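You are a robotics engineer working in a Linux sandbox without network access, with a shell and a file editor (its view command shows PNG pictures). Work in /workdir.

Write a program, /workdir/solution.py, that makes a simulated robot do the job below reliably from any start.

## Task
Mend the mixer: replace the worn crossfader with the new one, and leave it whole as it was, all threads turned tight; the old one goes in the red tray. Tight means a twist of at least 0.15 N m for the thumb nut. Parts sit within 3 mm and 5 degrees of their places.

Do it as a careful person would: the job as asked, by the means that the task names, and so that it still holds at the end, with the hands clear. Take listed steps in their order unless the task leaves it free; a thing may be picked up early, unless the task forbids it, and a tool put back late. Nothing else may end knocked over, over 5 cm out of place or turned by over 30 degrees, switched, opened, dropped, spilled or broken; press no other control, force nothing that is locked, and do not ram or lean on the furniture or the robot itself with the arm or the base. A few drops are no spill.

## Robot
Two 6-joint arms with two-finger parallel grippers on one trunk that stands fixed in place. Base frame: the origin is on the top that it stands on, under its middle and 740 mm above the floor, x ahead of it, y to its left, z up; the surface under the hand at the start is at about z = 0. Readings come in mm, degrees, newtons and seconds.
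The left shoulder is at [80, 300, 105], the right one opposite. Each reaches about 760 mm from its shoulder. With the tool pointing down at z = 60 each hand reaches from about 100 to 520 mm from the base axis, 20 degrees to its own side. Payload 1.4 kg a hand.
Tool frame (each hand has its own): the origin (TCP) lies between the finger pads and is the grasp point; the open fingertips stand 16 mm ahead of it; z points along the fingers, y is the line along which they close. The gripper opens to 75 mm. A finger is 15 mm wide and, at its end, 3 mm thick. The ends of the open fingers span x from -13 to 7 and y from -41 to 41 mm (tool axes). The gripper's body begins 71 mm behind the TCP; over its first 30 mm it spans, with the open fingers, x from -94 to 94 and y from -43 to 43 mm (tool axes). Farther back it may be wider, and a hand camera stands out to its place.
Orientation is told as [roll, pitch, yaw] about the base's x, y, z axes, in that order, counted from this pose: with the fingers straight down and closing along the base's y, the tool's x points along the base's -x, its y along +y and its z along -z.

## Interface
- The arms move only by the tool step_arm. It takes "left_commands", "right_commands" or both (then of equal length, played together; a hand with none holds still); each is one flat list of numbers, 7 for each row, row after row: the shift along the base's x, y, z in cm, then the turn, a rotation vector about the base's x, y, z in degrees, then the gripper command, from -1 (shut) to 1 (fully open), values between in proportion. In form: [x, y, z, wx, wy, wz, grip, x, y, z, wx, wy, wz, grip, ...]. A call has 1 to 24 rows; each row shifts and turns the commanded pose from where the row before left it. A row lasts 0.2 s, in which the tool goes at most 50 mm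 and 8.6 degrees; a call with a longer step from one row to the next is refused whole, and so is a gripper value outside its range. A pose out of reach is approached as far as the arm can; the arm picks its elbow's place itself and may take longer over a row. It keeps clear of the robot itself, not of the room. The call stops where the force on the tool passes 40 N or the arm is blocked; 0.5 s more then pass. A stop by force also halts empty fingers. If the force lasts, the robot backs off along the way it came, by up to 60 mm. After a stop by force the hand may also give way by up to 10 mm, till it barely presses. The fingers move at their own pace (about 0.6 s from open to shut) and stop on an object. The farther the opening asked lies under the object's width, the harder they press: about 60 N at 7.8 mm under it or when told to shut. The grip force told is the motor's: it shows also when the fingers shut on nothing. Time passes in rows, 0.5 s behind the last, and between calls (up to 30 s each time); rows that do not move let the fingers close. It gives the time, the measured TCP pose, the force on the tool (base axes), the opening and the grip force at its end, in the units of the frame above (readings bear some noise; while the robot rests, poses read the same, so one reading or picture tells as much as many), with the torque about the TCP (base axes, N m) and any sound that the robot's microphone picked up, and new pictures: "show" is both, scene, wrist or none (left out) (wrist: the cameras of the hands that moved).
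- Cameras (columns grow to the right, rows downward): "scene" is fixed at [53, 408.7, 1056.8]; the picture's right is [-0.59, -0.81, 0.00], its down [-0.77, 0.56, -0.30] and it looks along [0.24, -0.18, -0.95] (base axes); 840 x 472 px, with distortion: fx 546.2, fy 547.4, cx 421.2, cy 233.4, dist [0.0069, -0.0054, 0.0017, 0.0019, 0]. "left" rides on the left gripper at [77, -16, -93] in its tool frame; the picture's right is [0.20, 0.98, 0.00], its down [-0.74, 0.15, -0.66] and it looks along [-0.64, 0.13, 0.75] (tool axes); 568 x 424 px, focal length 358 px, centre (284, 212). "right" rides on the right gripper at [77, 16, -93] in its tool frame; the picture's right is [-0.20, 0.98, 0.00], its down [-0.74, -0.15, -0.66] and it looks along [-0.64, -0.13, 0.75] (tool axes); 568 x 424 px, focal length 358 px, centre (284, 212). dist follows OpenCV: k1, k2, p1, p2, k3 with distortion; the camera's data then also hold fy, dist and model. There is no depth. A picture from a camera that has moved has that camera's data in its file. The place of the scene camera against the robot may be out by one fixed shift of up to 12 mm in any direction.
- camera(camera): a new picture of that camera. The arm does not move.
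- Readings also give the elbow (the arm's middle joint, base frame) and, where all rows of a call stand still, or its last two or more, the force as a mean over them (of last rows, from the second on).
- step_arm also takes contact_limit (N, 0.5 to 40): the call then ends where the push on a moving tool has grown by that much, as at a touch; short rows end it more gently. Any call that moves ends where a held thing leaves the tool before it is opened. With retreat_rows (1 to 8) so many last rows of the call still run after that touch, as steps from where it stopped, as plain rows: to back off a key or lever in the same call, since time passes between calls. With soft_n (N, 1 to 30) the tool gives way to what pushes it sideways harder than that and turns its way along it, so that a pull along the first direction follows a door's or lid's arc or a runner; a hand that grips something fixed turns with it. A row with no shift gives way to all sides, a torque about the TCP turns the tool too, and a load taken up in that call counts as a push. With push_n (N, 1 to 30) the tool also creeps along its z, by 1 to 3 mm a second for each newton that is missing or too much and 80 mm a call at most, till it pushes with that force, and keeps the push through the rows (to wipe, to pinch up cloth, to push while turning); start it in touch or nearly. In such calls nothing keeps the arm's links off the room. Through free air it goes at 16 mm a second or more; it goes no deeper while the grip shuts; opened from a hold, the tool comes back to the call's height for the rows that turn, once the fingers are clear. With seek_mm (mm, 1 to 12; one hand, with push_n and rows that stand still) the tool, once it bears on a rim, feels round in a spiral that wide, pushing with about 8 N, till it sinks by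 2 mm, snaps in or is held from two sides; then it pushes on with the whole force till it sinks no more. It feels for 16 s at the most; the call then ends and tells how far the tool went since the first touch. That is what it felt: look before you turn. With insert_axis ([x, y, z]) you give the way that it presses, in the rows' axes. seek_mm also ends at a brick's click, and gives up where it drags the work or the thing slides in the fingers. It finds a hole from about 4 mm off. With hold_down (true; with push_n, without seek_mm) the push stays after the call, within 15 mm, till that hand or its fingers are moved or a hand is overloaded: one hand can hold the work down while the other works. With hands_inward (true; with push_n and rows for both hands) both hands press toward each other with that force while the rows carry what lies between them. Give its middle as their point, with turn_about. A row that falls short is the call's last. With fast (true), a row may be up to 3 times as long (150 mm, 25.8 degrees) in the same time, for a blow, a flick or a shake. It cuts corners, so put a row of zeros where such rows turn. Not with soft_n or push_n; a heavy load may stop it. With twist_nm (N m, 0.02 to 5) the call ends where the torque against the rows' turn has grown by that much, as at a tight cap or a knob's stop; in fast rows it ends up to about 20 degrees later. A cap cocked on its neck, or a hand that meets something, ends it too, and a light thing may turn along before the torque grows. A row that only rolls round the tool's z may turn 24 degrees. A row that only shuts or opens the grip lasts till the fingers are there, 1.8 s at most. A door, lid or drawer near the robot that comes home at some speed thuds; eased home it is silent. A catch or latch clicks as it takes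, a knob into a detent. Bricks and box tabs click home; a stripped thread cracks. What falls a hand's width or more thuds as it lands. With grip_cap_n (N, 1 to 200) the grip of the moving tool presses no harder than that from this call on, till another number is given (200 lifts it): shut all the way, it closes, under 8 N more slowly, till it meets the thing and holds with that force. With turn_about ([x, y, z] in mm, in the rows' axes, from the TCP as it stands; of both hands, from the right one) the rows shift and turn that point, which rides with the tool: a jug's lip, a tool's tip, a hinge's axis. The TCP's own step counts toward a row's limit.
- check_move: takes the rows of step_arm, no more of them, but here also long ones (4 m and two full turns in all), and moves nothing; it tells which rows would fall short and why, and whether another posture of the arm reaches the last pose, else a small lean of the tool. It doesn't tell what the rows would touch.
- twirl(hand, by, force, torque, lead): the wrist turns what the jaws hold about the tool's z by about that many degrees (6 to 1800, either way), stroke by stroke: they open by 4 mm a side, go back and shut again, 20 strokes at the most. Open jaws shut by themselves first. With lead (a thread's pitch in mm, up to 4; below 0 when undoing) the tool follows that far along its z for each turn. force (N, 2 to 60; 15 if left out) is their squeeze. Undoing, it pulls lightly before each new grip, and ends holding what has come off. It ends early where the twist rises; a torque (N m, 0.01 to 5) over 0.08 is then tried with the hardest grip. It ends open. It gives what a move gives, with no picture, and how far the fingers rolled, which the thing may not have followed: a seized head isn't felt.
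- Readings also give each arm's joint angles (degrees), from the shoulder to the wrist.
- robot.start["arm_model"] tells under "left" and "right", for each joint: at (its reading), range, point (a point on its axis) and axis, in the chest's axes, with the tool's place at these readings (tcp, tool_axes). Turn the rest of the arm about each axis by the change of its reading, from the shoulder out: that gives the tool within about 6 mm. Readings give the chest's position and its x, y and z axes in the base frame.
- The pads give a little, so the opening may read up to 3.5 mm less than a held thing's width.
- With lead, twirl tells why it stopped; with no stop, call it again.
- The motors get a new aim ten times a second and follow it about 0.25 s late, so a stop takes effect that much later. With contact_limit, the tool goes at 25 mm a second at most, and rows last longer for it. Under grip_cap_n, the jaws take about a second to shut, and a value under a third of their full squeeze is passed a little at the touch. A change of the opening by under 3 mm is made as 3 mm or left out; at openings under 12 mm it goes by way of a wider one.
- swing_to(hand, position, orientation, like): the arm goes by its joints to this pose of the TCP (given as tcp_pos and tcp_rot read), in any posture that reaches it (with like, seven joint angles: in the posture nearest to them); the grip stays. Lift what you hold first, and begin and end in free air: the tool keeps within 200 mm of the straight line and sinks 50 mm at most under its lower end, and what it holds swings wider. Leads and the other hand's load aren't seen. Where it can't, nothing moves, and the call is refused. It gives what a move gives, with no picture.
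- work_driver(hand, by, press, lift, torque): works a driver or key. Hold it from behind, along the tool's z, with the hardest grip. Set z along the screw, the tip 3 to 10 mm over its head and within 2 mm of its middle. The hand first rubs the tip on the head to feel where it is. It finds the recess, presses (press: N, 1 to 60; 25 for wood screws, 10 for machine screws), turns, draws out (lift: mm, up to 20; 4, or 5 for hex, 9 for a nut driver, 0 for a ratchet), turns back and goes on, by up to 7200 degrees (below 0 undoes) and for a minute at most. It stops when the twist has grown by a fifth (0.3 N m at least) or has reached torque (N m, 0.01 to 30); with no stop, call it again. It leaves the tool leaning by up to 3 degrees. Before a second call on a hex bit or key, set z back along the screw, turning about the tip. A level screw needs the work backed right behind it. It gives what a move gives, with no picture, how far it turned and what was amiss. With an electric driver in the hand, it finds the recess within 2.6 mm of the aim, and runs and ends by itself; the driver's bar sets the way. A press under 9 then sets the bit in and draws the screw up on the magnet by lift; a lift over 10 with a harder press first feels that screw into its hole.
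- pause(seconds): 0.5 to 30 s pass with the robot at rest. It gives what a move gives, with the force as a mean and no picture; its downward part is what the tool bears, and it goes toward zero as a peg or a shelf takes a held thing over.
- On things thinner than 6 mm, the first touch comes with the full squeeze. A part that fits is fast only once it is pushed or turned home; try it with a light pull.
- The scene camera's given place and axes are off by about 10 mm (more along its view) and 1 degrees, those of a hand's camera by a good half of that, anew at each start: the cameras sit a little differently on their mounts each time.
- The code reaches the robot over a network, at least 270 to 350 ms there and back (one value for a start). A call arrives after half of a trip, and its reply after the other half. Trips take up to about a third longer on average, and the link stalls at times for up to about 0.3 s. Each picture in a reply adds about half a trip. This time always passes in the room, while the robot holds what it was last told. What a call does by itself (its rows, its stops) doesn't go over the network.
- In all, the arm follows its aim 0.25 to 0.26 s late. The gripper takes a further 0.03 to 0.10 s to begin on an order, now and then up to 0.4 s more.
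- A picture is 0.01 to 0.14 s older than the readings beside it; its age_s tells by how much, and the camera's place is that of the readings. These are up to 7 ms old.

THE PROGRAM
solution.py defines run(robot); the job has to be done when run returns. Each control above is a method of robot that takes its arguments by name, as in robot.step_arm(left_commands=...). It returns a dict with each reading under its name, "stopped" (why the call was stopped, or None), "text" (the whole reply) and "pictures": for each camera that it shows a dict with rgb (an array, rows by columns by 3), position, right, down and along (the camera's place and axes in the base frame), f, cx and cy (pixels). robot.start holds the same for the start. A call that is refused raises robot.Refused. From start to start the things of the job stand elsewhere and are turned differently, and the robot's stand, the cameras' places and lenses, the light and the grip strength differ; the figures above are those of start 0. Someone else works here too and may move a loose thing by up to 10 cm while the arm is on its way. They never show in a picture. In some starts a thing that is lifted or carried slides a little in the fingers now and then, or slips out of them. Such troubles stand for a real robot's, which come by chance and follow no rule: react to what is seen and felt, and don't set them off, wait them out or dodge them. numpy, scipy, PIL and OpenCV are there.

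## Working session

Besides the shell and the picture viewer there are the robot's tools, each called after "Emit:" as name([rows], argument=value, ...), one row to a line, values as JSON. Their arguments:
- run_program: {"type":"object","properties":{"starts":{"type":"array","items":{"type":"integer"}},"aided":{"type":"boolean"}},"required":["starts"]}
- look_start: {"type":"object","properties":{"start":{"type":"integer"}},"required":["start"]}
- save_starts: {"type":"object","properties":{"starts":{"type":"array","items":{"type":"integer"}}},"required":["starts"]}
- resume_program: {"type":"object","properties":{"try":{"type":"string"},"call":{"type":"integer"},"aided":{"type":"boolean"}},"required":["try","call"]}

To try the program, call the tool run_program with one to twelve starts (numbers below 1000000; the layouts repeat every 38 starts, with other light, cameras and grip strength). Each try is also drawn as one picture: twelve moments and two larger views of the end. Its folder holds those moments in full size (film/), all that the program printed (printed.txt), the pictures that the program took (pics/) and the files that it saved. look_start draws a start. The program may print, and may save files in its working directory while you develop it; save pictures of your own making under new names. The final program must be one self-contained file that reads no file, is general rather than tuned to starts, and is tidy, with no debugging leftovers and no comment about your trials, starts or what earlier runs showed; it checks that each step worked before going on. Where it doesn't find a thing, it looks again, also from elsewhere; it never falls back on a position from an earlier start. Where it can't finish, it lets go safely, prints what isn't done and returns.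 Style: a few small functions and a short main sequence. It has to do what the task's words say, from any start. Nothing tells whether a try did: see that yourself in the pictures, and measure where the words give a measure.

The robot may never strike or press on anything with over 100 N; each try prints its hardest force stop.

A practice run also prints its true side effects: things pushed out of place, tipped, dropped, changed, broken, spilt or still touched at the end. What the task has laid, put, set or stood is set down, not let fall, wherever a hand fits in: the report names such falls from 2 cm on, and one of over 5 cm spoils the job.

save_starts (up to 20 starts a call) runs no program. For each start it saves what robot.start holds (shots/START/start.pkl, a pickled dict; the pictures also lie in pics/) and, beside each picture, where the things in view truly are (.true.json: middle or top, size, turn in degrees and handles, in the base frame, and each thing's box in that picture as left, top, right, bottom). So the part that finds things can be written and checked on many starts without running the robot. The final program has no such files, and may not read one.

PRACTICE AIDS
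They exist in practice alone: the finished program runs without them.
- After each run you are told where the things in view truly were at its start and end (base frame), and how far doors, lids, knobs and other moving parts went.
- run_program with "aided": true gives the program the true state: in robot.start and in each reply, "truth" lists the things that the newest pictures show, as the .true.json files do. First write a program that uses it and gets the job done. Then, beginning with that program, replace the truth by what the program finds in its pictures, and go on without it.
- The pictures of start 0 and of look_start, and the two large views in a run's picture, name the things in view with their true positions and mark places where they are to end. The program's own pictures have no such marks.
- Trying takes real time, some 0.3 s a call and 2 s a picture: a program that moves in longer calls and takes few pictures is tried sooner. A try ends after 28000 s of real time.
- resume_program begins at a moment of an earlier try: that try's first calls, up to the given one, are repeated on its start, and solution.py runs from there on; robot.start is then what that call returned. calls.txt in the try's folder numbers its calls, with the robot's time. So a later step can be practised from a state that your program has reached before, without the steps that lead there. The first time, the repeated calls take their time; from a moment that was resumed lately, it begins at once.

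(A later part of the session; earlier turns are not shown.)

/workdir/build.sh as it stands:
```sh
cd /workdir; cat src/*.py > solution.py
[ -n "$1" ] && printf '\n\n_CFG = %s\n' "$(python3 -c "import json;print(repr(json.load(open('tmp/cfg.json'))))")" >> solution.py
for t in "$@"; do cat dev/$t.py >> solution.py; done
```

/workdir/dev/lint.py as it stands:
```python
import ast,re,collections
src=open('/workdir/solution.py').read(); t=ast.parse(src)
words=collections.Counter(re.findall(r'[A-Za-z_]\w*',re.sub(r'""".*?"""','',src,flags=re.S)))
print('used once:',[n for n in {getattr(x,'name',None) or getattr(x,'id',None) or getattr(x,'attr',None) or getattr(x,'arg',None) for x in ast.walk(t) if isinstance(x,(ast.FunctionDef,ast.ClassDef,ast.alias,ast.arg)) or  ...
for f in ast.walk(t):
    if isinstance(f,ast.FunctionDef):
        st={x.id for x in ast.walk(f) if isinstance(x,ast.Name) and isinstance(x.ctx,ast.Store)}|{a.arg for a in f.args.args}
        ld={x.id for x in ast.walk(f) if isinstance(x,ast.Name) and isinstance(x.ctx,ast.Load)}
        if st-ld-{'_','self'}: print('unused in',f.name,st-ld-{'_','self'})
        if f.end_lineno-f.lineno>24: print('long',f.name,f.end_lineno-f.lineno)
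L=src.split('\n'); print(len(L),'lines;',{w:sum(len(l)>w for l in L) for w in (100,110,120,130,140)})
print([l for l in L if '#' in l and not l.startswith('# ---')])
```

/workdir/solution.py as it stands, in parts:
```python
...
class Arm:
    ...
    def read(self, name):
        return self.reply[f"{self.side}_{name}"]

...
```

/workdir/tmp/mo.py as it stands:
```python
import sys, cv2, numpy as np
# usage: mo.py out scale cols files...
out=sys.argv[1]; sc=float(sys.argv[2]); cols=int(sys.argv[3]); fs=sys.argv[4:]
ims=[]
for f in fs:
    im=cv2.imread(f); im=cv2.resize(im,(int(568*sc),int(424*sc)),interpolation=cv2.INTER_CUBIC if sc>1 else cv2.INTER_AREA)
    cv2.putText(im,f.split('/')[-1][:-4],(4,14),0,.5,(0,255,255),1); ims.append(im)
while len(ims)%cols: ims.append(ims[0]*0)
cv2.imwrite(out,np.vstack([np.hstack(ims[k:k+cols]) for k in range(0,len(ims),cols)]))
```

```bash
cd /workdir && cat src/10_geometry.py | head -40; cat src/40_arm.py
```

```text
"""Replace the crossfader of a scratch mixer with one arm, guided by its hand camera.

Lengths are in mm and angles in degrees. Poses are 4 x 4 matrices in the frame of the arm's
readings. These are only good locally, so every part is measured again right where it is handled.
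"""
from collections import Counter, namedtuple
from copy import copy
from dataclasses import dataclass, replace
from functools import cached_property, partial, reduce
from itertools import product

import cv2
import numpy as np
from scipy.linalg import expm, logm
from scipy.spatial.transform import Rotation

inv = np.linalg.inv
norm = np.linalg.norm


class Trouble(Exception):
    """A step did not work out."""


# ---------------------------------------------------------------- poses

def pose(x=0.0, y=0.0, z=0.0, roll=0.0, pitch=0.0, yaw=0.0):
    matrix = np.eye(4)
    matrix[:3, :3] = Rotation.from_euler("xyz", [roll, pitch, yaw], degrees=True).as_matrix()
    matrix[:3, 3] = x, y, z
    return matrix


def to_pose(twist):
    """The pose for a shift and a rotation vector."""
    matrix = np.eye(4)
    matrix[:3, :3] = cv2.Rodrigues(np.radians(twist[3:]))[0]
    matrix[:3, 3] = twist[:3]
    return matrix



# ---------------------------------------------------------------- the arms

SHOULDER, UPPER_ARM, FOREARM, WRIST_LINK, HAND = (20, 0, 105), 264, 252.2, 75, (44, 0, 164)
SHAKE = np.array([-0.5, 0.5, -0.5, 1, -1, -1])
MAST, STILL = np.array([-40, -5]), np.zeros(6)
FELL_SHORT = "a pose is out of reach"


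class Arm:
    """An arm's reach, readings and moves. A posture lists its joints' angles from the base out."""

    def __init__(self, robot, side):
        self.robot, self.side, self.reply, self.opening, self.sounds = robot, side, robot.start, 75, ""
        foot = np.add(robot.start["arm_model"][side]["point"][0], robot.start["chest position"])
        self.base = pose(*foot[:2])
        self.inward = -np.sign(foot[1])
        swing = sorted((173 * self.inward, -148 * self.inward))
        self.limits = np.array([swing, (-88, 118), (10, 161), (-74, 101.5), (-88, 88), (-118, 118)]).T
        self.mount, self.gains = inv(self.tool) @ camera_pose(robot.start["pictures"][side]), 1
        self.aim, self.droop, self.residue, self.hitch = self.tool, STILL, STILL, None

    def read(self, name):
        return self.reply[f"{self.side}_{name}"]

    @property
    def tool(self):
        return pose(*self.read("tcp_pos"), *self.read("tcp_rot")) @ DOWN

    @property
    def clicked(self):
        """Whether a part was heard to snap home, and not to pop out again after that."""
        return self.sounds.rfind("snap") > self.sounds.rfind("pop")

    def tool_at(self, posture):
        swing, shoulder, elbow, wrist, sway, roll = posture
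        return (self.base @ pose(yaw=swing) @ pose(*SHOULDER, pitch=shoulder) @ pose(z=UPPER_ARM, pitch=elbow)
                @ pose(z=FOREARM, pitch=wrist) @ pose(z=WRIST_LINK, roll=sway) @ pose(yaw=roll) @ pose(*HAND))

    def posture(self, tools):
        wrists = inv(self.base) @ np.asarray(tools) @ inv(pose(*HAND))
        x, y, z = np.moveaxis(wrists[..., :3, 3], -1, 0)
        swing = np.arctan2(y, x)
        cos, sin = np.cos(swing)[..., None], np.sin(swing)[..., None]
        outward = cos * wrists[..., 0, :3] + sin * wrists[..., 1, :3]
        across = cos * wrists[..., 1, :3] - sin * wrists[..., 0, :3]
        pitch = np.arctan2(outward[..., 2], wrists[..., 2, 2]) % (2 * np.pi)
        far = np.hypot(x, y) - SHOULDER[0] - WRIST_LINK * np.sin(pitch)
        high = z - SHOULDER[2] - WRIST_LINK * np.cos(pitch)
        stretch = (far ** 2 + high ** 2 - UPPER_ARM ** 2 - FOREARM ** 2) / (2 * UPPER_ARM * FOREARM)
        elbow = np.arccos(np.clip(stretch, -1, 1))
        shoulder = np.arctan2(far, high) - np.arctan2(FOREARM * np.sin(elbow), UPPER_ARM + FOREARM * np.cos(elbow))
        sway, roll = np.arcsin(np.clip(-across[..., 2], -1, 1)), np.arctan2(across[..., 0], across[..., 1])
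        return np.degrees(np.stack([swing, shoulder, elbow, pitch - shoulder - elbow, sway, roll], -1))

    def slack(self, tools):
        """How many degrees the joints have to spare at these poses; below 0 they are out of reach."""
        posture = self.posture(tools)
        return np.minimum(posture - self.limits[0], self.limits[1] - posture).min(-1)

    def off_mast(self, tools):
        """How far the forearm stays from the camera's mast at these poses."""
        wrists = (tools @ inv(pose(*HAND)))[..., :3, 3]
        wrists, mast = ((points[..., :2] - self.base[:2, 3]) @ (1, 1j) for points in (wrists, MAST))
        return np.abs(mast - wrists * np.clip((mast / wrists).real, 0, 1))

    def commands(self, steps):
        rows = [np.r_[step[:3] / 10, step[3:], self.opening / 37.5 - 1] for step in steps]
        return {f"{self.side}_commands": np.ravel(rows).tolist()}

    def reaches(self, path, onward=()):
        """Whether the rest of the robot lets the arm follow a path and go on through a few more poses."""
        picks = np.unique(np.linspace(0, len(path) - 1, 24 - len(onward)).round().astype(int))
        steps = steps_along([self.tool, *np.array(path)[picks], *onward])
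        try:
            return "would meet" not in self.robot.check_move(**self.commands(steps))["text"]
        except self.robot.Refused:
            return True

    def play(self, steps, look=False, **options):
        """Runs steps of shift and turn; tells whether they ran to their end.

        Rows count in tenths of a mm and of a degree, so what rounding leaves over is carried on.
        """
        sums = self.residue + np.cumsum(steps, 0)
        steps, self.residue = np.diff(sums.round(1), axis=0, prepend=0), sums[-1] - sums[-1].round(1)
        for first in range(0, len(steps), 24):
            part, show = steps[first:first + 24], "wrist" if look and first + 24 >= len(steps) else "none"
            try:
                self.reply = self.robot.step_arm(**self.commands(part), show=show, **options)
            except self.robot.Refused as refusal:
                raise Trouble(f"a move was refused ({refusal})")
            self.sounds += str(self.reply.get("heard"))
            self.hitch = self.reply["stopped"] or ("out of reach" in self.reply["text"] and FELL_SHORT)
            self.aim = self.tool if self.hitch else reduce(stepped, part, self.aim)
            if self.hitch:
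                return False
        return True

    def run(self, steps, look=False, **options):
        if not self.play(steps, look, **options):
            raise Trouble(self.hitch)

    def relax(self, lower=0):
        """Takes the aim back to where the tool is, or a little lower, so that it hardly presses."""
        self.play(split(step_between(self.aim, pose(z=-lower) @ stepped(self.tool, self.droop)), 8))

    def free_joints(self):
        """Takes a joint that is stuck at its end off it, by one small turn about the fingertips."""
        if self.slack(self.aim) < 0.5:
            turns = 5 * np.r_[np.eye(6)[3:], -np.eye(6)[3:]]
            self.play([max(turns, key=lambda turn: self.slack(stepped(self.aim, turn)))])

    def aims(self, postures):
        return [self.tool_at(posture) for posture in np.clip(postures, self.limits[0] + 0.5, self.limits[1] - 0.5)]

    def follow(self, path, look=False, settle=False, pace=35):
        """Moves through poses; settle ends with a fading shake, which takes the joints' friction out."""
        postures = self.posture(path) + self.posture(self.aim) - self.posture(self.tool)
        steps = [row for step in steps_along([self.aim, *self.aims(postures)]) for row in split(step, pace)]
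        if settle:
            shares = np.r_[0, np.linspace(1, 0, 9) * (-1) ** np.arange(9)]
            steps += steps_along(self.aims(postures[-1] + np.outer(shares, SHAKE)))
        self.run(steps + [STILL] * look, look)
        if settle:
            self.droop = step_between(self.tool, self.aim)

    def rise(self, height, pace=6):
        """Moves the aim up or down; tells how far the tool followed."""
        before = self.tool[2, 3]
        self.run(split(np.r_[0, 0, height, 0, 0, 0], pace))
        return self.tool[2, 3] - before

    def set_opening(self, opening, **options):
        self.opening = min(opening, 75)
        self.play([STILL], **options)

    def swept(self, start, goal):
        """The poses on the way from one pose to another when all joints turn evenly."""
        first, last = self.posture([start, goal])
        count = int(np.abs(last - first).max() / 5) + 2
        return [self.tool_at(posture) for posture in np.linspace(first, last, count)[1:]]

    def bearing(self, point):
        x, y, _ = apply(inv(self.base), point)
        return np.degrees(np.arctan2(y, x)), np.hypot(x, y)

    def lookout(self, swing, radius=120):
        """A high pose near the arm's foot, with the camera looking outward."""
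        return self.base @ pose(yaw=np.clip(swing, *self.limits[:, 0] * 0.95)) @ pose(radius, 0, 150) @ DOWN

    def scan(self, swings):
        """The views from lookouts at these swings toward the other arm."""
        views = []
        for swing in swings:
            self.follow(self.swept(self.tool, self.lookout(swing * self.inward)), look=True)
            views.append(self.view())
        return views

    def view(self):
        if self.side not in self.reply["pictures"]:
            self.play([STILL], look=True)
        hand = fingers(self.read("finger_gap")) + PALM
        return View(self.reply["pictures"][self.side], self.tool @ self.mount, [(hand, self.tool)]).balanced(self.gains)

    def calibrate(self, views):
        """Corrects the camera's colours, and its mount by the open fingers, which stand out in the views' mean."""
        self.gains = colour_gains(views)
        views = [view.balanced(self.gains) for view in views]
        mean = View({**self.robot.start["pictures"][self.side], "rgb": np.mean([v.rgb for v in views], 0)}, self.mount)
        spread = (5, 5, 5, 0.3, 0.3, 0.3)
        results = [fit(mean, fingers(75), pose(4 * k, 0, -5 * k), spread, search=30) for k in (-1, 0, 1)]
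        self.mount = inv(max(results, key=lambda result: result[1])[0]) @ self.mount
        for view in views:
            view.camera = view.hand[0][1] @ self.mount


def split(step, pace):
    count = int(max(norm(step[:3]) / pace, norm(step[3:]) / 8)) + 1
    return [step / count] * count
```

```bash
cd /workdir && sh build.sh && cp solution.py tmp/final_b.py && python3 dev/lint.py && python3 -c "import ast;ast.parse(open('solution.py').read())" && tail -12 solution.py && grep -nE "truth|open\(|pickle|_CFG" solution.py; md5sum solution.py
```

```text
used once: ['__add__', 'numpy']
long render 26
unused in patch {'rest'}
2069 lines; {100: 197, 110: 77, 120: 0, 130: 0, 140: 0}
[]
    return missed


def run(robot):
    try:
        hand, tray, new_fader = survey(robot)
    except Trouble as trouble:
        return print(f"Nothing is done: {trouble}.")
    undone = work_through(hand, steps_of_job(hand.mixer, tray, new_fader))
    works(hand.rest)
    works(hand.helper.rest)
    print(f"Not done: {', '.join(describe(*step) for step in undone)}." if undone else "The mixer is mended.")
1b6d922b23a27359658f33c25055d918  solution.py
```

Emit:
run_program(starts=[533,540,544,549,551,554,557,560,564,569,573,599], aided=false)

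```text
start 533: the program ran to its end; ended at 2165 s after 740 calls; force stops 0; side effects: none; picture: runs/056_start533/film.png
truly, at the start (base frame, mm): scratch mixer middle [295.0, 89.0, 38.0], turned -139.0 degrees; face plate middle [246.0, 145.0, 69.0], turned -139.0 degrees; new crossfader middle [125.0, -33.0, 10.0], turned -70.0 degrees; thumb nut middle [279.0, 237.0, 69.0], turned -139.0 degrees; black fader cap middle [297.0, 141.0, 72.0], turned -139.0 degrees; thumb nut middle [151.0, 125.0, 69.0], turned -139.0 degrees; black fader cap middle [243.0, 94.0, 72.0], turned -139.0 degrees; red fader cap middle [225.0, 169.0, 72.0], turned -139.0 degrees; scrap tray top [395.0, 347.0, 4.0], turned 151.0 degrees; red tray middle [395.0, 347.0, 13.0], turned 151.0 degrees; cable tie tub middle [389.0, -346.0, 56.0], turned -135.0 degrees; jack packet middle [297.0, -424.0, 20.0], turned -128.0 degrees; leaflet middle [718.0, 267.0, 133.0], turned -156.0 degrees; contact cleaner tin middle [212.0, -509.0, 70.0], turned -135.0 degrees
truly, at the end (base frame, mm): scratch mixer middle [292.0, 92.0, 38.0], turned -139.0 degrees; face plate middle [243.0, 150.0, 69.0], turned -139.0 degrees; new crossfader middle [222.0, 173.0, 54.0], turned 41.0 degrees; thumb nut middle [276.0, 240.0, 69.0], turned -38.0 degrees; black fader cap middle [294.0, 144.0, 72.0], turned -139.0 degrees; black fader cap middle [240.0, 97.0, 72.0], turned -139.0 degrees; red fader cap middle [222.0, 173.0, 72.0], turned -139.0 degrees; worn crossfader middle [398.0, 347.0, 23.0], turned -28.0 degrees; scrap tray top [395.0, 347.0, 4.0], turned 151.0 degrees; jack packet middle [297.0, -424.0, 20.0], turned -128.0 degrees; contact cleaner tin middle [212.0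, -509.0, 70.0], turned -135.0 degrees; cable tie tub middle [389.0, -346.0, 56.0], turned -135.0 degrees; red tray middle [395.0, 347.0, 13.0], turned 151.0 degrees
The mixer is mended.

start 540: the program ran to its end; ended at 2108 s after 757 calls; force stops 0; side effects: none; picture: runs/056_start540/film.png
truly, at the start (base frame, mm): scratch mixer middle [378.0, -279.0, 38.0], turned -40.0 degrees; face plate middle [329.0, -336.0, 69.0], turned -40.0 degrees; new crossfader middle [625.0, -299.0, 10.0], turned 101.0 degrees; thumb nut middle [234.0, -317.0, 69.0], turned -40.0 degrees; black fader cap middle [326.0, -285.0, 72.0], turned -40.0 degrees; thumb nut middle [364.0, -427.0, 69.0], turned -40.0 degrees; black fader cap middle [381.0, -331.0, 72.0], turned -40.0 degrees; red fader cap middle [309.0, -361.0, 72.0], turned -40.0 degrees; worn crossfader middle [309.0, -361.0, 54.0], turned -40.0 degrees; red tray middle [161.0, -120.0, 13.0], turned -20.0 degrees; leaflet middle [440.0, 224.0, 133.0], turned -56.0 degrees; gaffer roll middle [64.0, 700.0, 24.0], turned -45.0 degrees
truly, at the end (base frame, mm): scratch mixer middle [378.0, -279.0, 38.0], turned -40.0 degrees; face plate middle [331.0, -337.0, 69.0], turned -40.0 degrees; new crossfader middle [309.0, -361.0, 54.0], turned 140.0 degrees; thumb nut middle [234.0, -318.0, 69.0], turned 36.0 degrees; black fader cap middle [326.0, -285.0, 72.0], turned -40.0 degrees; thumb nut middle [365.0, -427.0, 69.0], turned -123.0 degrees; black fader cap middle [381.0, -332.0, 72.0], turned -39.0 degrees; red fader cap middle [309.0, -361.0, 72.0], turned -41.0 degrees; worn crossfader middle [170.0, -119.0, 23.0], turned 161.0 degrees; red tray middle [161.0, -120.0, 13.0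], turned -20.0 degrees; leaflet middle [440.0, 224.0, 133.0], turned -56.0 degrees; gaffer roll middle [64.0, 700.0, 24.0], turned -45.0 degrees
The mixer is mended.

start 544: the program ran to its end; ended at 2003 s after 724 calls; force stops 0; side effects: none; picture: runs/056_start544/film.png
truly, at the start (base frame, mm): scratch mixer middle [341.0, 231.0, 38.0], turned -129.0 degrees; face plate middle [283.0, 278.0, 69.0], turned -129.0 degrees; thumb nut middle [300.0, 374.0, 69.0], turned -129.0 degrees; black fader cap middle [334.0, 283.0, 72.0], turned -129.0 degrees; thumb nut middle [193.0, 241.0, 69.0], turned -129.0 degrees; black fader cap middle [289.0, 227.0, 72.0], turned -129.0 degrees; red fader cap middle [258.0, 298.0, 72.0], turned -129.0 degrees; worn crossfader middle [258.0, 298.0, 54.0], turned -129.0 degrees; scrap tray top [518.0, 388.0, 4.0], turned -143.0 degrees; cable tie tub middle [460.0, -346.0, 56.0], turned -135.0 degrees; jack packet middle [368.0, -424.0, 20.0], turned -128.0 degrees; red tray middle [518.0, 388.0, 13.0], turned -143.0 degrees; contact cleaner tin middle [283.0, -509.0, 70.0], turned -135.0 degrees; leaflet middle [796.0, 317.0, 133.0], turned -153.0 degrees
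truly, at the end (base frame, mm): scratch mixer middle [342.0, 232.0, 38.0], turned -129.0 degrees; face plate middle [283.0, 279.0, 69.0], turned -130.0 degrees; new crossfader middle [259.0, 300.0, 54.0], turned 51.0 degrees; thumb nut middle [301.0, 375.0, 69.0], turned -32.0 degrees; black fader cap middle [335.0, 284.0, 72.0], turned -129.0 degrees; thumb nut middle [193.0, 243.0, 69.0], turned 121.0 degrees; black fader cap middle [289.0, 228.0, 72.0], turned -129.0 degrees; red fader cap middle [259.0, 300.0, 72.0], turned -130.0 degrees; worn crossfader middle [520.0, 391.0, 23.0], turned 82.0 degrees; scrap tray top [518.0, 388.0, 4.0], turned -143.0 degrees; contact cleaner tin middle [283.0, -509.0, 70.0], turned -135.0 degrees; jack packet middle [368.0, -424.0, 20.0], turned -128.0 degrees; cable tie tub middle [460.0, -346.0, 56.0], turned -135.0 degrees; red tray middle [518.0, 388.0, 13.0], turned -143.0 degrees
The mixer is mended.

start 549: the program ran to its end; ended at 2051 s after 738 calls; force stops 0; side effects: none; picture: runs/056_start549/film.png
truly, at the start (base frame, mm): scratch mixer middle [317.0, 154.0, 38.0], turned -133.0 degrees; face plate middle [263.0, 205.0, 69.0], turned -133.0 degrees; new crossfader middle [262.0, -56.0, 10.0], turned -76.0 degrees; thumb nut middle [287.0, 299.0, 69.0], turned -133.0 degrees; black fader cap middle [314.0, 206.0, 72.0], turned -133.0 degrees; thumb nut middle [170.0, 176.0, 69.0], turned -133.0 degrees; black fader cap middle [265.0, 154.0, 72.0], turned -133.0 degrees; red fader cap middle [239.0, 227.0, 72.0], turned -133.0 degrees; scrap tray top [443.0, 351.0, 4.0], turned -132.0 degrees; cable tie tub middle [460.0, -346.0, 56.0], turned -135.0 degrees; red tray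 middle [443.0, 351.0, 13.0], turned -132.0 degrees; jack packet middle [368.0, -424.0, 20.0], turned -128.0 degrees; contact cleaner tin middle [283.0, -509.0, 70.0], turned -135.0 degrees; leaflet middle [824.0, 323.0, 133.0], turned -130.0 degrees
truly, at the end (base frame, mm): scratch mixer middle [317.0, 154.0, 38.0], turned -133.0 degrees; face plate middle [264.0, 206.0, 69.0], turned -133.0 degrees; new crossfader middle [240.0, 227.0, 54.0], turned -134.0 degrees; thumb nut middle [287.0, 300.0, 69.0], turned -23.0 degrees; black fader cap middle [315.0, 206.0, 72.0], turned -133.0 degrees; thumb nut middle [170.0, 176.0, 69.0], turned -47.0 degrees; black fader cap middle [265.0, 154.0, 72.0], turned -133.0 degrees; red fader cap middle [240.0, 227.0, 72.0], turned -133.0 degrees; worn crossfader middle [443.0, 351.0, 23.0], turned -132.0 degrees; scrap tray top [443.0, 351.0, 4.0], turned -132.0 degrees; contact cleaner tin middle [283.0, -509.0, 70.0], turned -135.0 degrees; jack packet middle [368.0, -424.0, 20.0], turned -128.0 degrees; cable tie tub middle [460.0, -346.0, 56.0], turned -135.0 degrees; red tray middle [443.0, 351.0, 13.0], turned -132.0 degrees
The mixer is mended.

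start 551: the program ran to its end; ended at 2800 s after 1892 calls; force stops 0; side effects: none; picture: runs/056_start551/film.png
truly, at the start (base frame, mm): scratch mixer middle [249.0, 42.0, 38.0], turned -178.0 degrees; face plate middle [246.0, 117.0, 69.0], turned -178.0 degrees; new crossfader middle [74.0, -107.0, 10.0], turned -54.0 degrees; thumb nut middle [329.0, 167.0, 69.0], turned -178.0 degrees; black fader cap middle [283.0, 82.0, 72.0], turned -178.0 degrees; thumb nut middle [159.0, 161.0, 69.0], turned -178.0 degrees; black fader cap middle [211.0, 79.0, 72.0], turned -178.0 degrees; red fader cap middle [245.0, 149.0, 72.0], turned -178.0 degrees; worn crossfader middle [245.0, 149.0, 54.0], turned -178.0 degrees; scrap tray top [504.0, 48.0, 4.0], turned -155.0 degrees; red tray middle [504.0, 48.0, 13.0], turned -155.0 degrees; leaflet middle [662.0, -233.0, 133.0], turned -177.0 degrees; cable tie tub middle [-70.0, -420.0, 56.0], turned 180.0 degrees
truly, at the end (base frame, mm): scratch mixer middle [249.0, 42.0, 38.0], turned -178.0 degrees; face plate middle [247.0, 118.0, 69.0], turned -178.0 degrees; new crossfader middle [245.0, 149.0, 54.0], turned 2.0 degrees; thumb nut middle [329.0, 167.0, 69.0], turned -92.0 degrees; black fader cap middle [283.0, 82.0, 72.0], turned -178.0 degrees; thumb nut middle [159.0, 161.0, 69.0], turned -93.0 degrees; black fader cap middle [211.0, 79.0, 72.0], turned -178.0 degrees; red fader cap middle [245.0, 149.0, 72.0], turned -178.0 degrees; worn crossfader middle [522.0, 50.0, 23.0], turned 175.0 degrees; scrap tray top [505.0, 48.0, 4.0], turned -155.0 degrees; cable tie tub middle [-70.0, -420.0, 56.0], turned 180.0 degrees; jack packet middle [-190.0, -410.0, 20.0], turned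 -173.0 degrees; red tray middle [505.0, 48.0, 13.0], turned -155.0 degrees
Trouble: a pose is out of reach.
Trouble: the fingers missed the new crossfader.
Trouble: the robot's body is in the way.
Trouble: stopped in row 11 (left hand): the held thing left the tool; the commanded pose is now the measured one.
The mixer is mended.

start 554: the program ran to its end; ended at 2233 s after 783 calls; force stops 0; side effects: none; picture: runs/056_start554/film.png
truly, at the start (base frame, mm): scratch mixer middle [312.0, -217.0, 38.0], turned 127.0 degrees; face plate middle [372.0, -172.0, 69.0], turned 127.0 degrees; new crossfader middle [136.0, -111.0, 10.0], turned -164.0 degrees; thumb nut middle [461.0, -212.0, 69.0], turned 127.0 degrees; black fader cap middle [364.0, -223.0, 72.0], turned 127.0 degrees; thumb nut middle [358.0, -76.0, 69.0], turned 127.0 degrees; black fader cap middle [321.0, -166.0, 72.0], turned 127.0 degrees; red fader cap middle [398.0, -153.0, 72.0], turned 127.0 degrees; worn crossfader middle [398.0, -153.0, 54.0], turned 127.0 degrees; scrap tray top [447.0, -440.0, 4.0], turned 114.0 degrees; red tray middle [447.0, -440.0, 13.0], turned 114.0 degrees; leaflet middle [290.0, -652.0, 133.0], turned 148.0 degrees
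truly, at the end (base frame, mm): scratch mixer middle [312.0, -217.0, 38.0], turned 127.0 degrees; face plate middle [372.0, -173.0, 69.0], turned 127.0 degrees; new crossfader middle [398.0, -153.0, 54.0], turned -53.0 degrees; thumb nut middle [461.0, -212.0, 69.0], turned -104.0 degrees; black fader cap middle [364.0, -223.0, 72.0], turned 127.0 degrees; thumb nut middle [359.0, -76.0, 69.0], turned -119.0 degrees; black fader cap middle [321.0, -166.0, 72.0], turned 127.0 degrees; red fader cap middle [398.0, -153.0, 72.0], turned 128.0 degrees; worn crossfader middle [447.0, -438.0, 23.0], turned -66.0 degrees; scrap tray top [447.0, -440.0, 4.0], turned 114.0 degrees; red tray middle [447.0, -440.0, 13.0], turned 114.0 degrees; leaflet middle [290.0, -652.0, 133.0], turned 148.0 degrees
Trouble: a pose is out of reach.
Trouble: a pose is out of reach.
The mixer is mended.

start 557: the program ran to its end; ended at 2458 s after 938 calls; force stops 0; side effects: none; picture: runs/056_start557/film.png
truly, at the start (base frame, mm): scratch mixer middle [328.0, -227.0, 38.0], turned 132.0 degrees; face plate middle [383.0, -177.0, 69.0], turned 132.0 degrees; new crossfader middle [147.0, -125.0, 10.0], turned 157.0 degrees; thumb nut middle [475.0, -208.0, 69.0], turned 132.0 degrees; black fader cap middle [380.0, -228.0, 72.0], turned 132.0 degrees; thumb nut middle [361.0, -82.0, 69.0], turned 132.0 degrees; black fader cap middle [332.0, -175.0, 72.0], turned 132.0 degrees; red fader cap middle [407.0, -155.0, 72.0], turned 132.0 degrees; worn crossfader middle [407.0, -155.0, 54.0], turned 132.0 degrees; scrap tray top [451.0, -519.0, 4.0], turned 118.0 degrees; red tray middle [451.0, -519.0, 13.0], turned 118.0 degrees; leaflet middle [269.0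, -677.0, 133.0], turned 127.0 degrees
truly, at the end (base frame, mm): scratch mixer middle [328.0, -227.0, 38.0], turned 132.0 degrees; face plate middle [384.0, -177.0, 69.0], turned 132.0 degrees; new crossfader middle [407.0, -155.0, 54.0], turned -48.0 degrees; thumb nut middle [475.0, -208.0, 69.0], turned -113.0 degrees; black fader cap middle [380.0, -228.0, 72.0], turned 133.0 degrees; thumb nut middle [361.0, -82.0, 69.0], turned -98.0 degrees; black fader cap middle [332.0, -175.0, 72.0], turned 133.0 degrees; red fader cap middle [407.0, -155.0, 72.0], turned 132.0 degrees; worn crossfader middle [450.0, -521.0, 23.0], turned 73.0 degrees; scrap tray top [451.0, -519.0, 4.0], turned 118.0 degrees; red tray middle [451.0, -519.0, 13.0], turned 118.0 degrees; leaflet middle [269.0, -677.0, 133.0], turned 127.0 degrees
Trouble: the red cap does not click home.
The mixer is mended.

start 560: the program ran to its end; ended at 2056 s after 747 calls; force stops 0; side effects: none; picture: runs/056_start560/film.png
truly, at the start (base frame, mm): scratch mixer middle [388.0, 47.0, 38.0], turned -166.0 degrees; face plate middle [369.0, 120.0, 69.0], turned -166.0 degrees; thumb nut middle [440.0, 187.0, 69.0], turned -166.0 degrees; black fader cap middle [413.0, 93.0, 72.0], turned -166.0 degrees; thumb nut middle [275.0, 144.0, 69.0], turned -166.0 degrees; black fader cap middle [344.0, 75.0, 72.0], turned -166.0 degrees; red fader cap middle [361.0, 151.0, 72.0], turned -166.0 degrees; worn crossfader middle [361.0, 151.0, 54.0], turned -166.0 degrees; scrap tray top [328.0, 375.0, 4.0], turned -150.0 degrees; cable tie tub middle [389.0, -346.0, 56.0], turned -135.0 degrees; red tray middle [328.0, 375.0, 13.0], turned -150.0 degrees; jack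 packet middle [297.0, -424.0, 20.0], turned -128.0 degrees; contact cleaner tin middle [212.0, -509.0, 70.0], turned -135.0 degrees; leaflet middle [792.0, 248.0, 133.0], turned -143.0 degrees
truly, at the end (base frame, mm): scratch mixer middle [388.0, 47.0, 38.0], turned -165.0 degrees; face plate middle [369.0, 120.0, 69.0], turned -165.0 degrees; new crossfader middle [361.0, 151.0, 54.0], turned 15.0 degrees; thumb nut middle [439.0, 187.0, 69.0], turned -83.0 degrees; black fader cap middle [413.0, 93.0, 72.0], turned -165.0 degrees; thumb nut middle [275.0, 144.0, 69.0], turned -116.0 degrees; black fader cap middle [343.0, 75.0, 72.0], turned -165.0 degrees; red fader cap middle [361.0, 151.0, 72.0], turned -164.0 degrees; worn crossfader middle [329.0, 376.0, 23.0], turned -150.0 degrees; scrap tray top [328.0, 375.0, 4.0], turned -150.0 degrees; jack packet middle [297.0, -424.0, 20.0], turned -128.0 degrees; red tray middle [328.0, 375.0, 13.0], turned -150.0 degrees; contact cleaner tin middle [212.0, -509.0, 70.0], turned -135.0 degrees; cable tie tub middle [389.0, -346.0, 56.0], turned -135.0 degrees
The mixer is mended.

start 564: the program ran to its end; ended at 2411 s after 936 calls; force stops 0; side effects: none; picture: runs/056_start564/film.png
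truly, at the start (base frame, mm): scratch mixer middle [253.0, 168.0, 38.0], turned 177.0 degrees; face plate middle [257.0, 242.0, 69.0], turned 177.0 degrees; new crossfader middle [122.0, -106.0, 10.0], turned -63.0 degrees; thumb nut middle [345.0, 285.0, 69.0], turned 177.0 degrees; black fader cap middle [291.0, 204.0, 72.0], turned 177.0 degrees; thumb nut middle [175.0, 294.0, 69.0], turned 177.0 degrees; black fader cap middle [219.0, 208.0, 72.0], turned 177.0 degrees; red fader cap middle [259.0, 274.0, 72.0], turned 177.0 degrees; worn crossfader middle [259.0, 274.0, 54.0], turned 177.0 degrees; scrap tray top [506.0, 53.0, 4.0], turned 141.0 degrees; leaflet middle [524.0, -324.0, 133.0], turned -177.0 degrees; red tray middle [506.0, 53.0, 13.0], turned 141.0 degrees
truly, at the end (base frame, mm): scratch mixer middle [254.0, 168.0, 38.0], turned 177.0 degrees; face plate middle [257.0, 242.0, 69.0], turned 177.0 degrees; new crossfader middle [260.0, 275.0, 54.0], turned -3.0 degrees; thumb nut middle [346.0, 285.0, 69.0], turned -77.0 degrees; black fader cap middle [292.0, 204.0, 72.0], turned 177.0 degrees; thumb nut middle [176.0, 294.0, 69.0], turned -160.0 degrees; black fader cap middle [220.0, 208.0, 72.0], turned 176.0 degrees; red fader cap middle [260.0, 275.0, 72.0], turned 177.0 degrees; worn crossfader middle [509.0, 53.0, 23.0], turned 36.0 degrees; scrap tray top [506.0, 53.0, 4.0], turned 141.0 degrees; cable tie tub middle [-70.0, -420.0, 56.0], turned 180.0 degrees; leaflet middle [524.0, -324.0, 133.0], turned -177.0 degrees; jack packet middle [-190.0, -410.0, 20.0], turned -173.0 degrees; red tray middle [506.0, 53.0, 13.0], turned 141.0 degrees
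Trouble: the new crossfader does not click home.
The mixer is mended.

start 569: the program ran to its end; ended at 2099 s after 754 calls; force stops 0; side effects: none; picture: runs/056_start569/film.png
truly, at the start (base frame, mm): scratch mixer middle [368.0, -209.0, 38.0], turned 128.0 degrees; face plate middle [427.0, -163.0, 69.0], turned 128.0 degrees; new crossfader middle [-9.0, -195.0, 10.0], turned -117.0 degrees; thumb nut middle [516.0, -202.0, 69.0], turned 128.0 degrees; black fader cap middle [420.0, -214.0, 72.0], turned 128.0 degrees; thumb nut middle [412.0, -67.0, 69.0], turned 128.0 degrees; black fader cap middle [376.0, -157.0, 72.0], turned 128.0 degrees; red fader cap middle [452.0, -144.0, 72.0], turned 128.0 degrees; worn crossfader middle [452.0, -144.0, 54.0], turned 128.0 degrees; scrap tray top [417.0, -571.0, 4.0], turned 157.0 degrees; red tray middle [417.0, -571.0, 13.0], turned 157.0 degrees
truly, at the end (base frame, mm): scratch mixer middle [367.0, -209.0, 38.0], turned 128.0 degrees; face plate middle [425.0, -163.0, 69.0], turned 128.0 degrees; new crossfader middle [452.0, -144.0, 54.0], turned -52.0 degrees; thumb nut middle [516.0, -202.0, 69.0], turned -114.0 degrees; black fader cap middle [419.0, -214.0, 72.0], turned 128.0 degrees; thumb nut middle [412.0, -67.0, 69.0], turned -101.0 degrees; black fader cap middle [375.0, -157.0, 72.0], turned 128.0 degrees; red fader cap middle [452.0, -144.0, 72.0], turned 128.0 degrees; worn crossfader middle [423.0, -575.0, 23.0], turned 157.0 degrees; scrap tray top [417.0, -571.0, 4.0], turned 157.0 degrees; red tray middle [417.0, -571.0, 13.0], turned 157.0 degrees
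The mixer is mended.

start 573: the program ran to its end; ended at 2066 s after 738 calls; force stops 0; side effects: none; picture: runs/056_start573/film.png
truly, at the start (base frame, mm): scratch mixer middle [348.0, 110.0, 38.0], turned -123.0 degrees; face plate middle [285.0, 151.0, 69.0], turned -123.0 degrees; new crossfader middle [262.0, 354.0, 10.0], turned 100.0 degrees; thumb nut middle [293.0, 248.0, 69.0], turned -123.0 degrees; black fader cap middle [336.0, 161.0, 72.0], turned -123.0 degrees; thumb nut middle [199.0, 106.0, 69.0], turned -123.0 degrees; black fader cap middle [296.0, 101.0, 72.0], turned -123.0 degrees; red fader cap middle [258.0, 169.0, 72.0], turned -123.0 degrees; worn crossfader middle [258.0, 169.0, 54.0], turned -123.0 degrees; scrap tray top [374.0, 460.0, 4.0], turned -173.0 degrees; cable tie tub middle [389.0, -276.0, 56.0], turned -135.0 degrees; red tray middle [374.0, 460.0, 13.0], turned -173.0 degrees; jack packet middle [297.0, -354.0, 20.0], turned -128.0 degrees; contact cleaner tin middle [212.0, -438.0, 70.0], turned -135.0 degrees; leaflet middle [800.0, 279.0, 133.0], turned -149.0 degrees
truly, at the end (base frame, mm): scratch mixer middle [340.0, 116.0, 38.0], turned -123.0 degrees; face plate middle [277.0, 157.0, 69.0], turned -123.0 degrees; new crossfader middle [250.0, 175.0, 54.0], turned -123.0 degrees; thumb nut middle [285.0, 254.0, 69.0], turned -24.0 degrees; black fader cap middle [328.0, 167.0, 72.0], turned -124.0 degrees; thumb nut middle [191.0, 112.0, 69.0], turned 4.0 degrees; black fader cap middle [288.0, 107.0, 72.0], turned 57.0 degrees; red fader cap middle [250.0, 175.0, 72.0], turned -123.0 degrees; worn crossfader middle [380.0, 463.0, 23.0], turned -173.0 degrees; scrap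 tray top [374.0, 460.0, 4.0], turned -173.0 degrees; contact cleaner tin middle [212.0, -438.0, 70.0], turned -135.0 degrees; jack packet middle [297.0, -354.0, 20.0], turned -128.0 degrees; cable tie tub middle [389.0, -276.0, 56.0], turned -135.0 degrees; red tray middle [374.0, 460.0, 13.0], turned -173.0 degrees
The mixer is mended.

start 599: the program ran to its end; ended at 2524 s after 903 calls; force stops 0; side effects: none; picture: runs/056_start599/film.png
truly, at the start (base frame, mm): scratch mixer middle [372.0, 72.0, 38.0], turned -144.0 degrees; face plate middle [328.0, 133.0, 69.0], turned -144.0 degrees; new crossfader middle [196.0, 222.0, 10.0], turned 58.0 degrees; thumb nut middle [369.0, 221.0, 69.0], turned -144.0 degrees; black fader cap middle [379.0, 124.0, 72.0], turned -144.0 degrees; thumb nut middle [232.0, 120.0, 69.0], turned -144.0 degrees; black fader cap middle [321.0, 81.0, 72.0], turned -144.0 degrees; red fader cap middle [309.0, 158.0, 72.0], turned -144.0 degrees; worn crossfader middle [309.0, 158.0, 54.0], turned -144.0 degrees; scrap tray top [476.0, 364.0, 4.0], turned -65.0 degrees; cable tie tub middle [460.0, -346.0, 56.0], turned -135.0 degrees; red tray middle [476.0, 364.0, 13.0], turned -65.0 degrees; jack packet middle [368.0, -424.0, 20.0], turned -128.0 degrees; contact cleaner tin middle [283.0, -509.0, 70.0], turned -135.0 degrees; leaflet middle [851.0, 256.0, 133.0], turned -122.0 degrees
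truly, at the end (base frame, mm): scratch mixer middle [369.0, 71.0, 38.0], turned -142.0 degrees; face plate middle [323.0, 131.0, 69.0], turned -142.0 degrees; new crossfader middle [304.0, 155.0, 54.0], turned 38.0 degrees; thumb nut middle [362.0, 219.0, 69.0], turned -11.0 degrees; black fader cap middle [374.0, 123.0, 72.0], turned -142.0 degrees; thumb nut middle [227.0, 115.0, 69.0], turned -53.0 degrees; black fader cap middle [317.0, 79.0, 72.0], turned -142.0 degrees; red fader cap middle [304.0, 155.0, 72.0], turned -142.0 degrees; worn crossfader middle [481.0, 367.0, 23.0], turned 115.0 degrees; scrap tray top [476.0, 364.0, 4.0], turned -65.0 degrees; contact cleaner tin middle [283.0, -509.0, 70.0], turned -135.0 degrees; jack packet middle [368.0, -424.0, 20.0], turned -128.0 degrees; cable tie tub middle [460.0, -346.0, 56.0], turned -135.0 degrees; red tray middle [476.0, 364.0, 13.0], turned -65.0 degrees
Trouble: the hand is held up on its way to the worn crossfader.
Trouble: the new crossfader does not go onto its seat.
Trouble: the fingers do not get around the new crossfader.
The mixer is mended.
```

View /workdir/runs/056_start533/film.png

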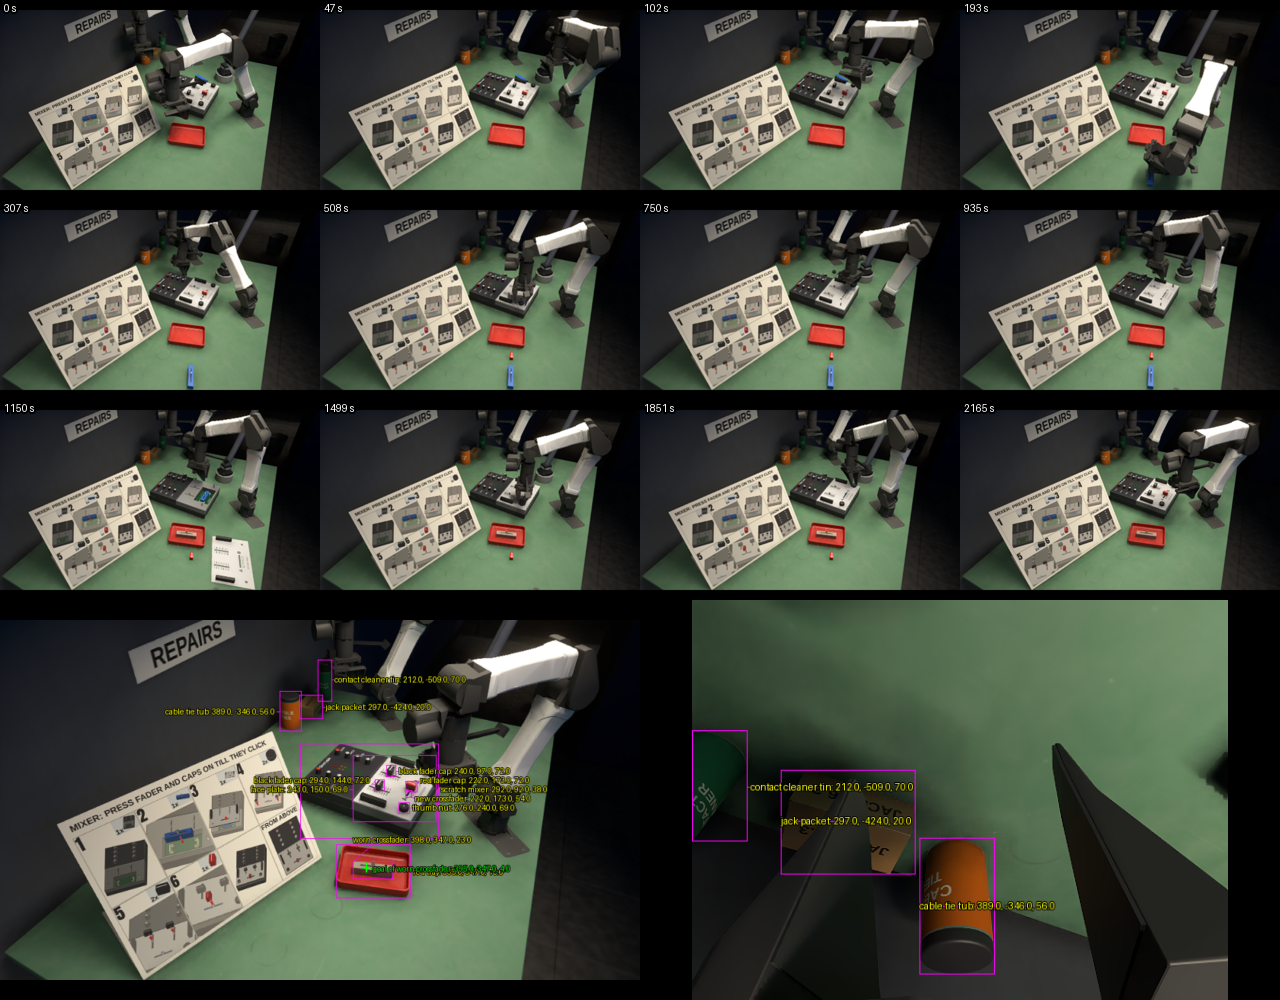

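View /workdir/runs/056_start551/film.png

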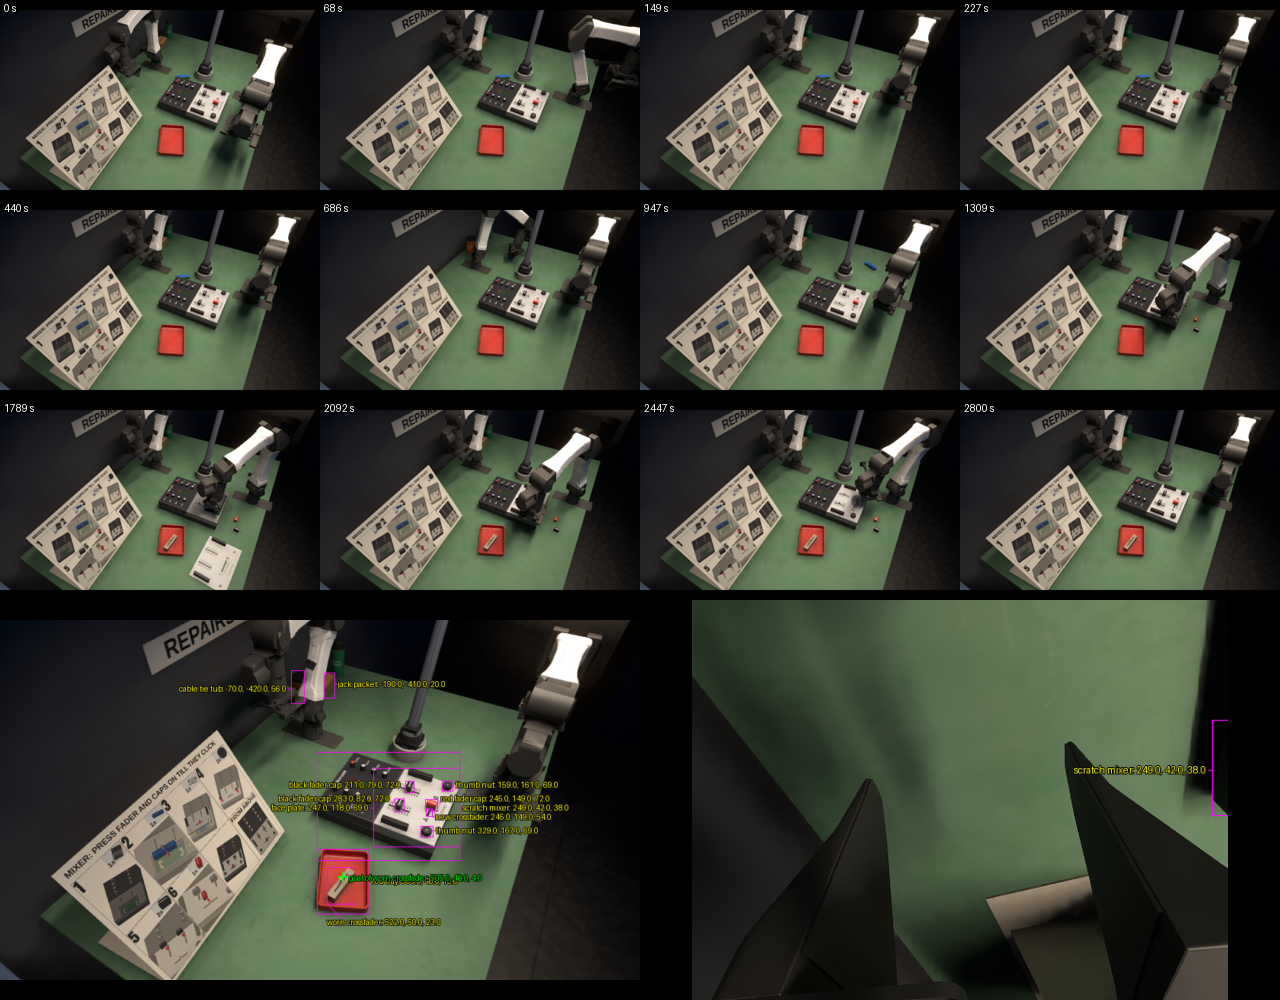

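```bash
cd /workdir && ls runs/056_start533 runs/056_start533/film && ls runs/056_start533/pics | tail -6 && head -5 runs/056_start533/calls.txt | cut -c1-200
```

```text
runs/056_start533:
calls.txt
film
film.png
pics
printed.txt
solution.py

runs/056_start533/film:
00_0s.png
01_47s.png
02_102s.png
03_193s.png
04_307s.png
05_508s.png
06_750s.png
07_935s.png
08_1150s.png
09_1499s.png
10_1851s.png
11_2165s.png
788_left.json
788_left.png
802_left.json
802_left.png
805_left.json
805_left.png
1 0.2 s camera
2 3.5 s step_arm
3 8.3 s step_arm
4 11.1 s step_arm
5 14.6 s step_arm
```

```bash
cd /workdir && ls runs/056_start533/pics/*.png | tail -14 | tr '\n' ' '; python3 tmp/mo.py tmp/o.png 0.75 3 $(ls runs/056_start533/pics/*left.png | tail -14 | sed -n '1p;4p;8p;11p;13p;14p'); for s in 551 599 557 564 554; do echo; echo == $s; cat runs/056_start$s/printed.txt | cut -c1-150; done
```

```text
runs/056_start533/pics/740_left.png runs/056_start533/pics/745_left.png runs/056_start533/pics/746_left.png runs/056_start533/pics/761_left.png runs/056_start533/pics/769_left.png runs/056_start533/pics/777_left.png runs/056_start533/pics/778_left.png runs/056_start533/pics/779_left.png runs/056_start533/pics/785_left.png runs/056_start533/pics/786_left.png runs/056_start533/pics/787_left.png runs/056_start533/pics/788_left.png runs/056_start533/pics/802_left.png runs/056_start533/pics/805_left.png 
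== 551
Trouble: a pose is out of reach.
Trouble: the fingers missed the new crossfader.
Trouble: the robot's body is in the way.
Trouble: stopped in row 11 (left hand): the held thing left the tool; the commanded pose is now the measured one.
The mixer is mended.

== 599
Trouble: the hand is held up on its way to the worn crossfader.
Trouble: the new crossfader does not go onto its seat.
Trouble: the fingers do not get around the new crossfader.
The mixer is mended.

== 557
Trouble: the red cap does not click home.
The mixer is mended.

== 564
Trouble: the new crossfader does not click home.
The mixer is mended.

== 554
Trouble: a pose is out of reach.
Trouble: a pose is out of reach.
The mixer is mended.
```

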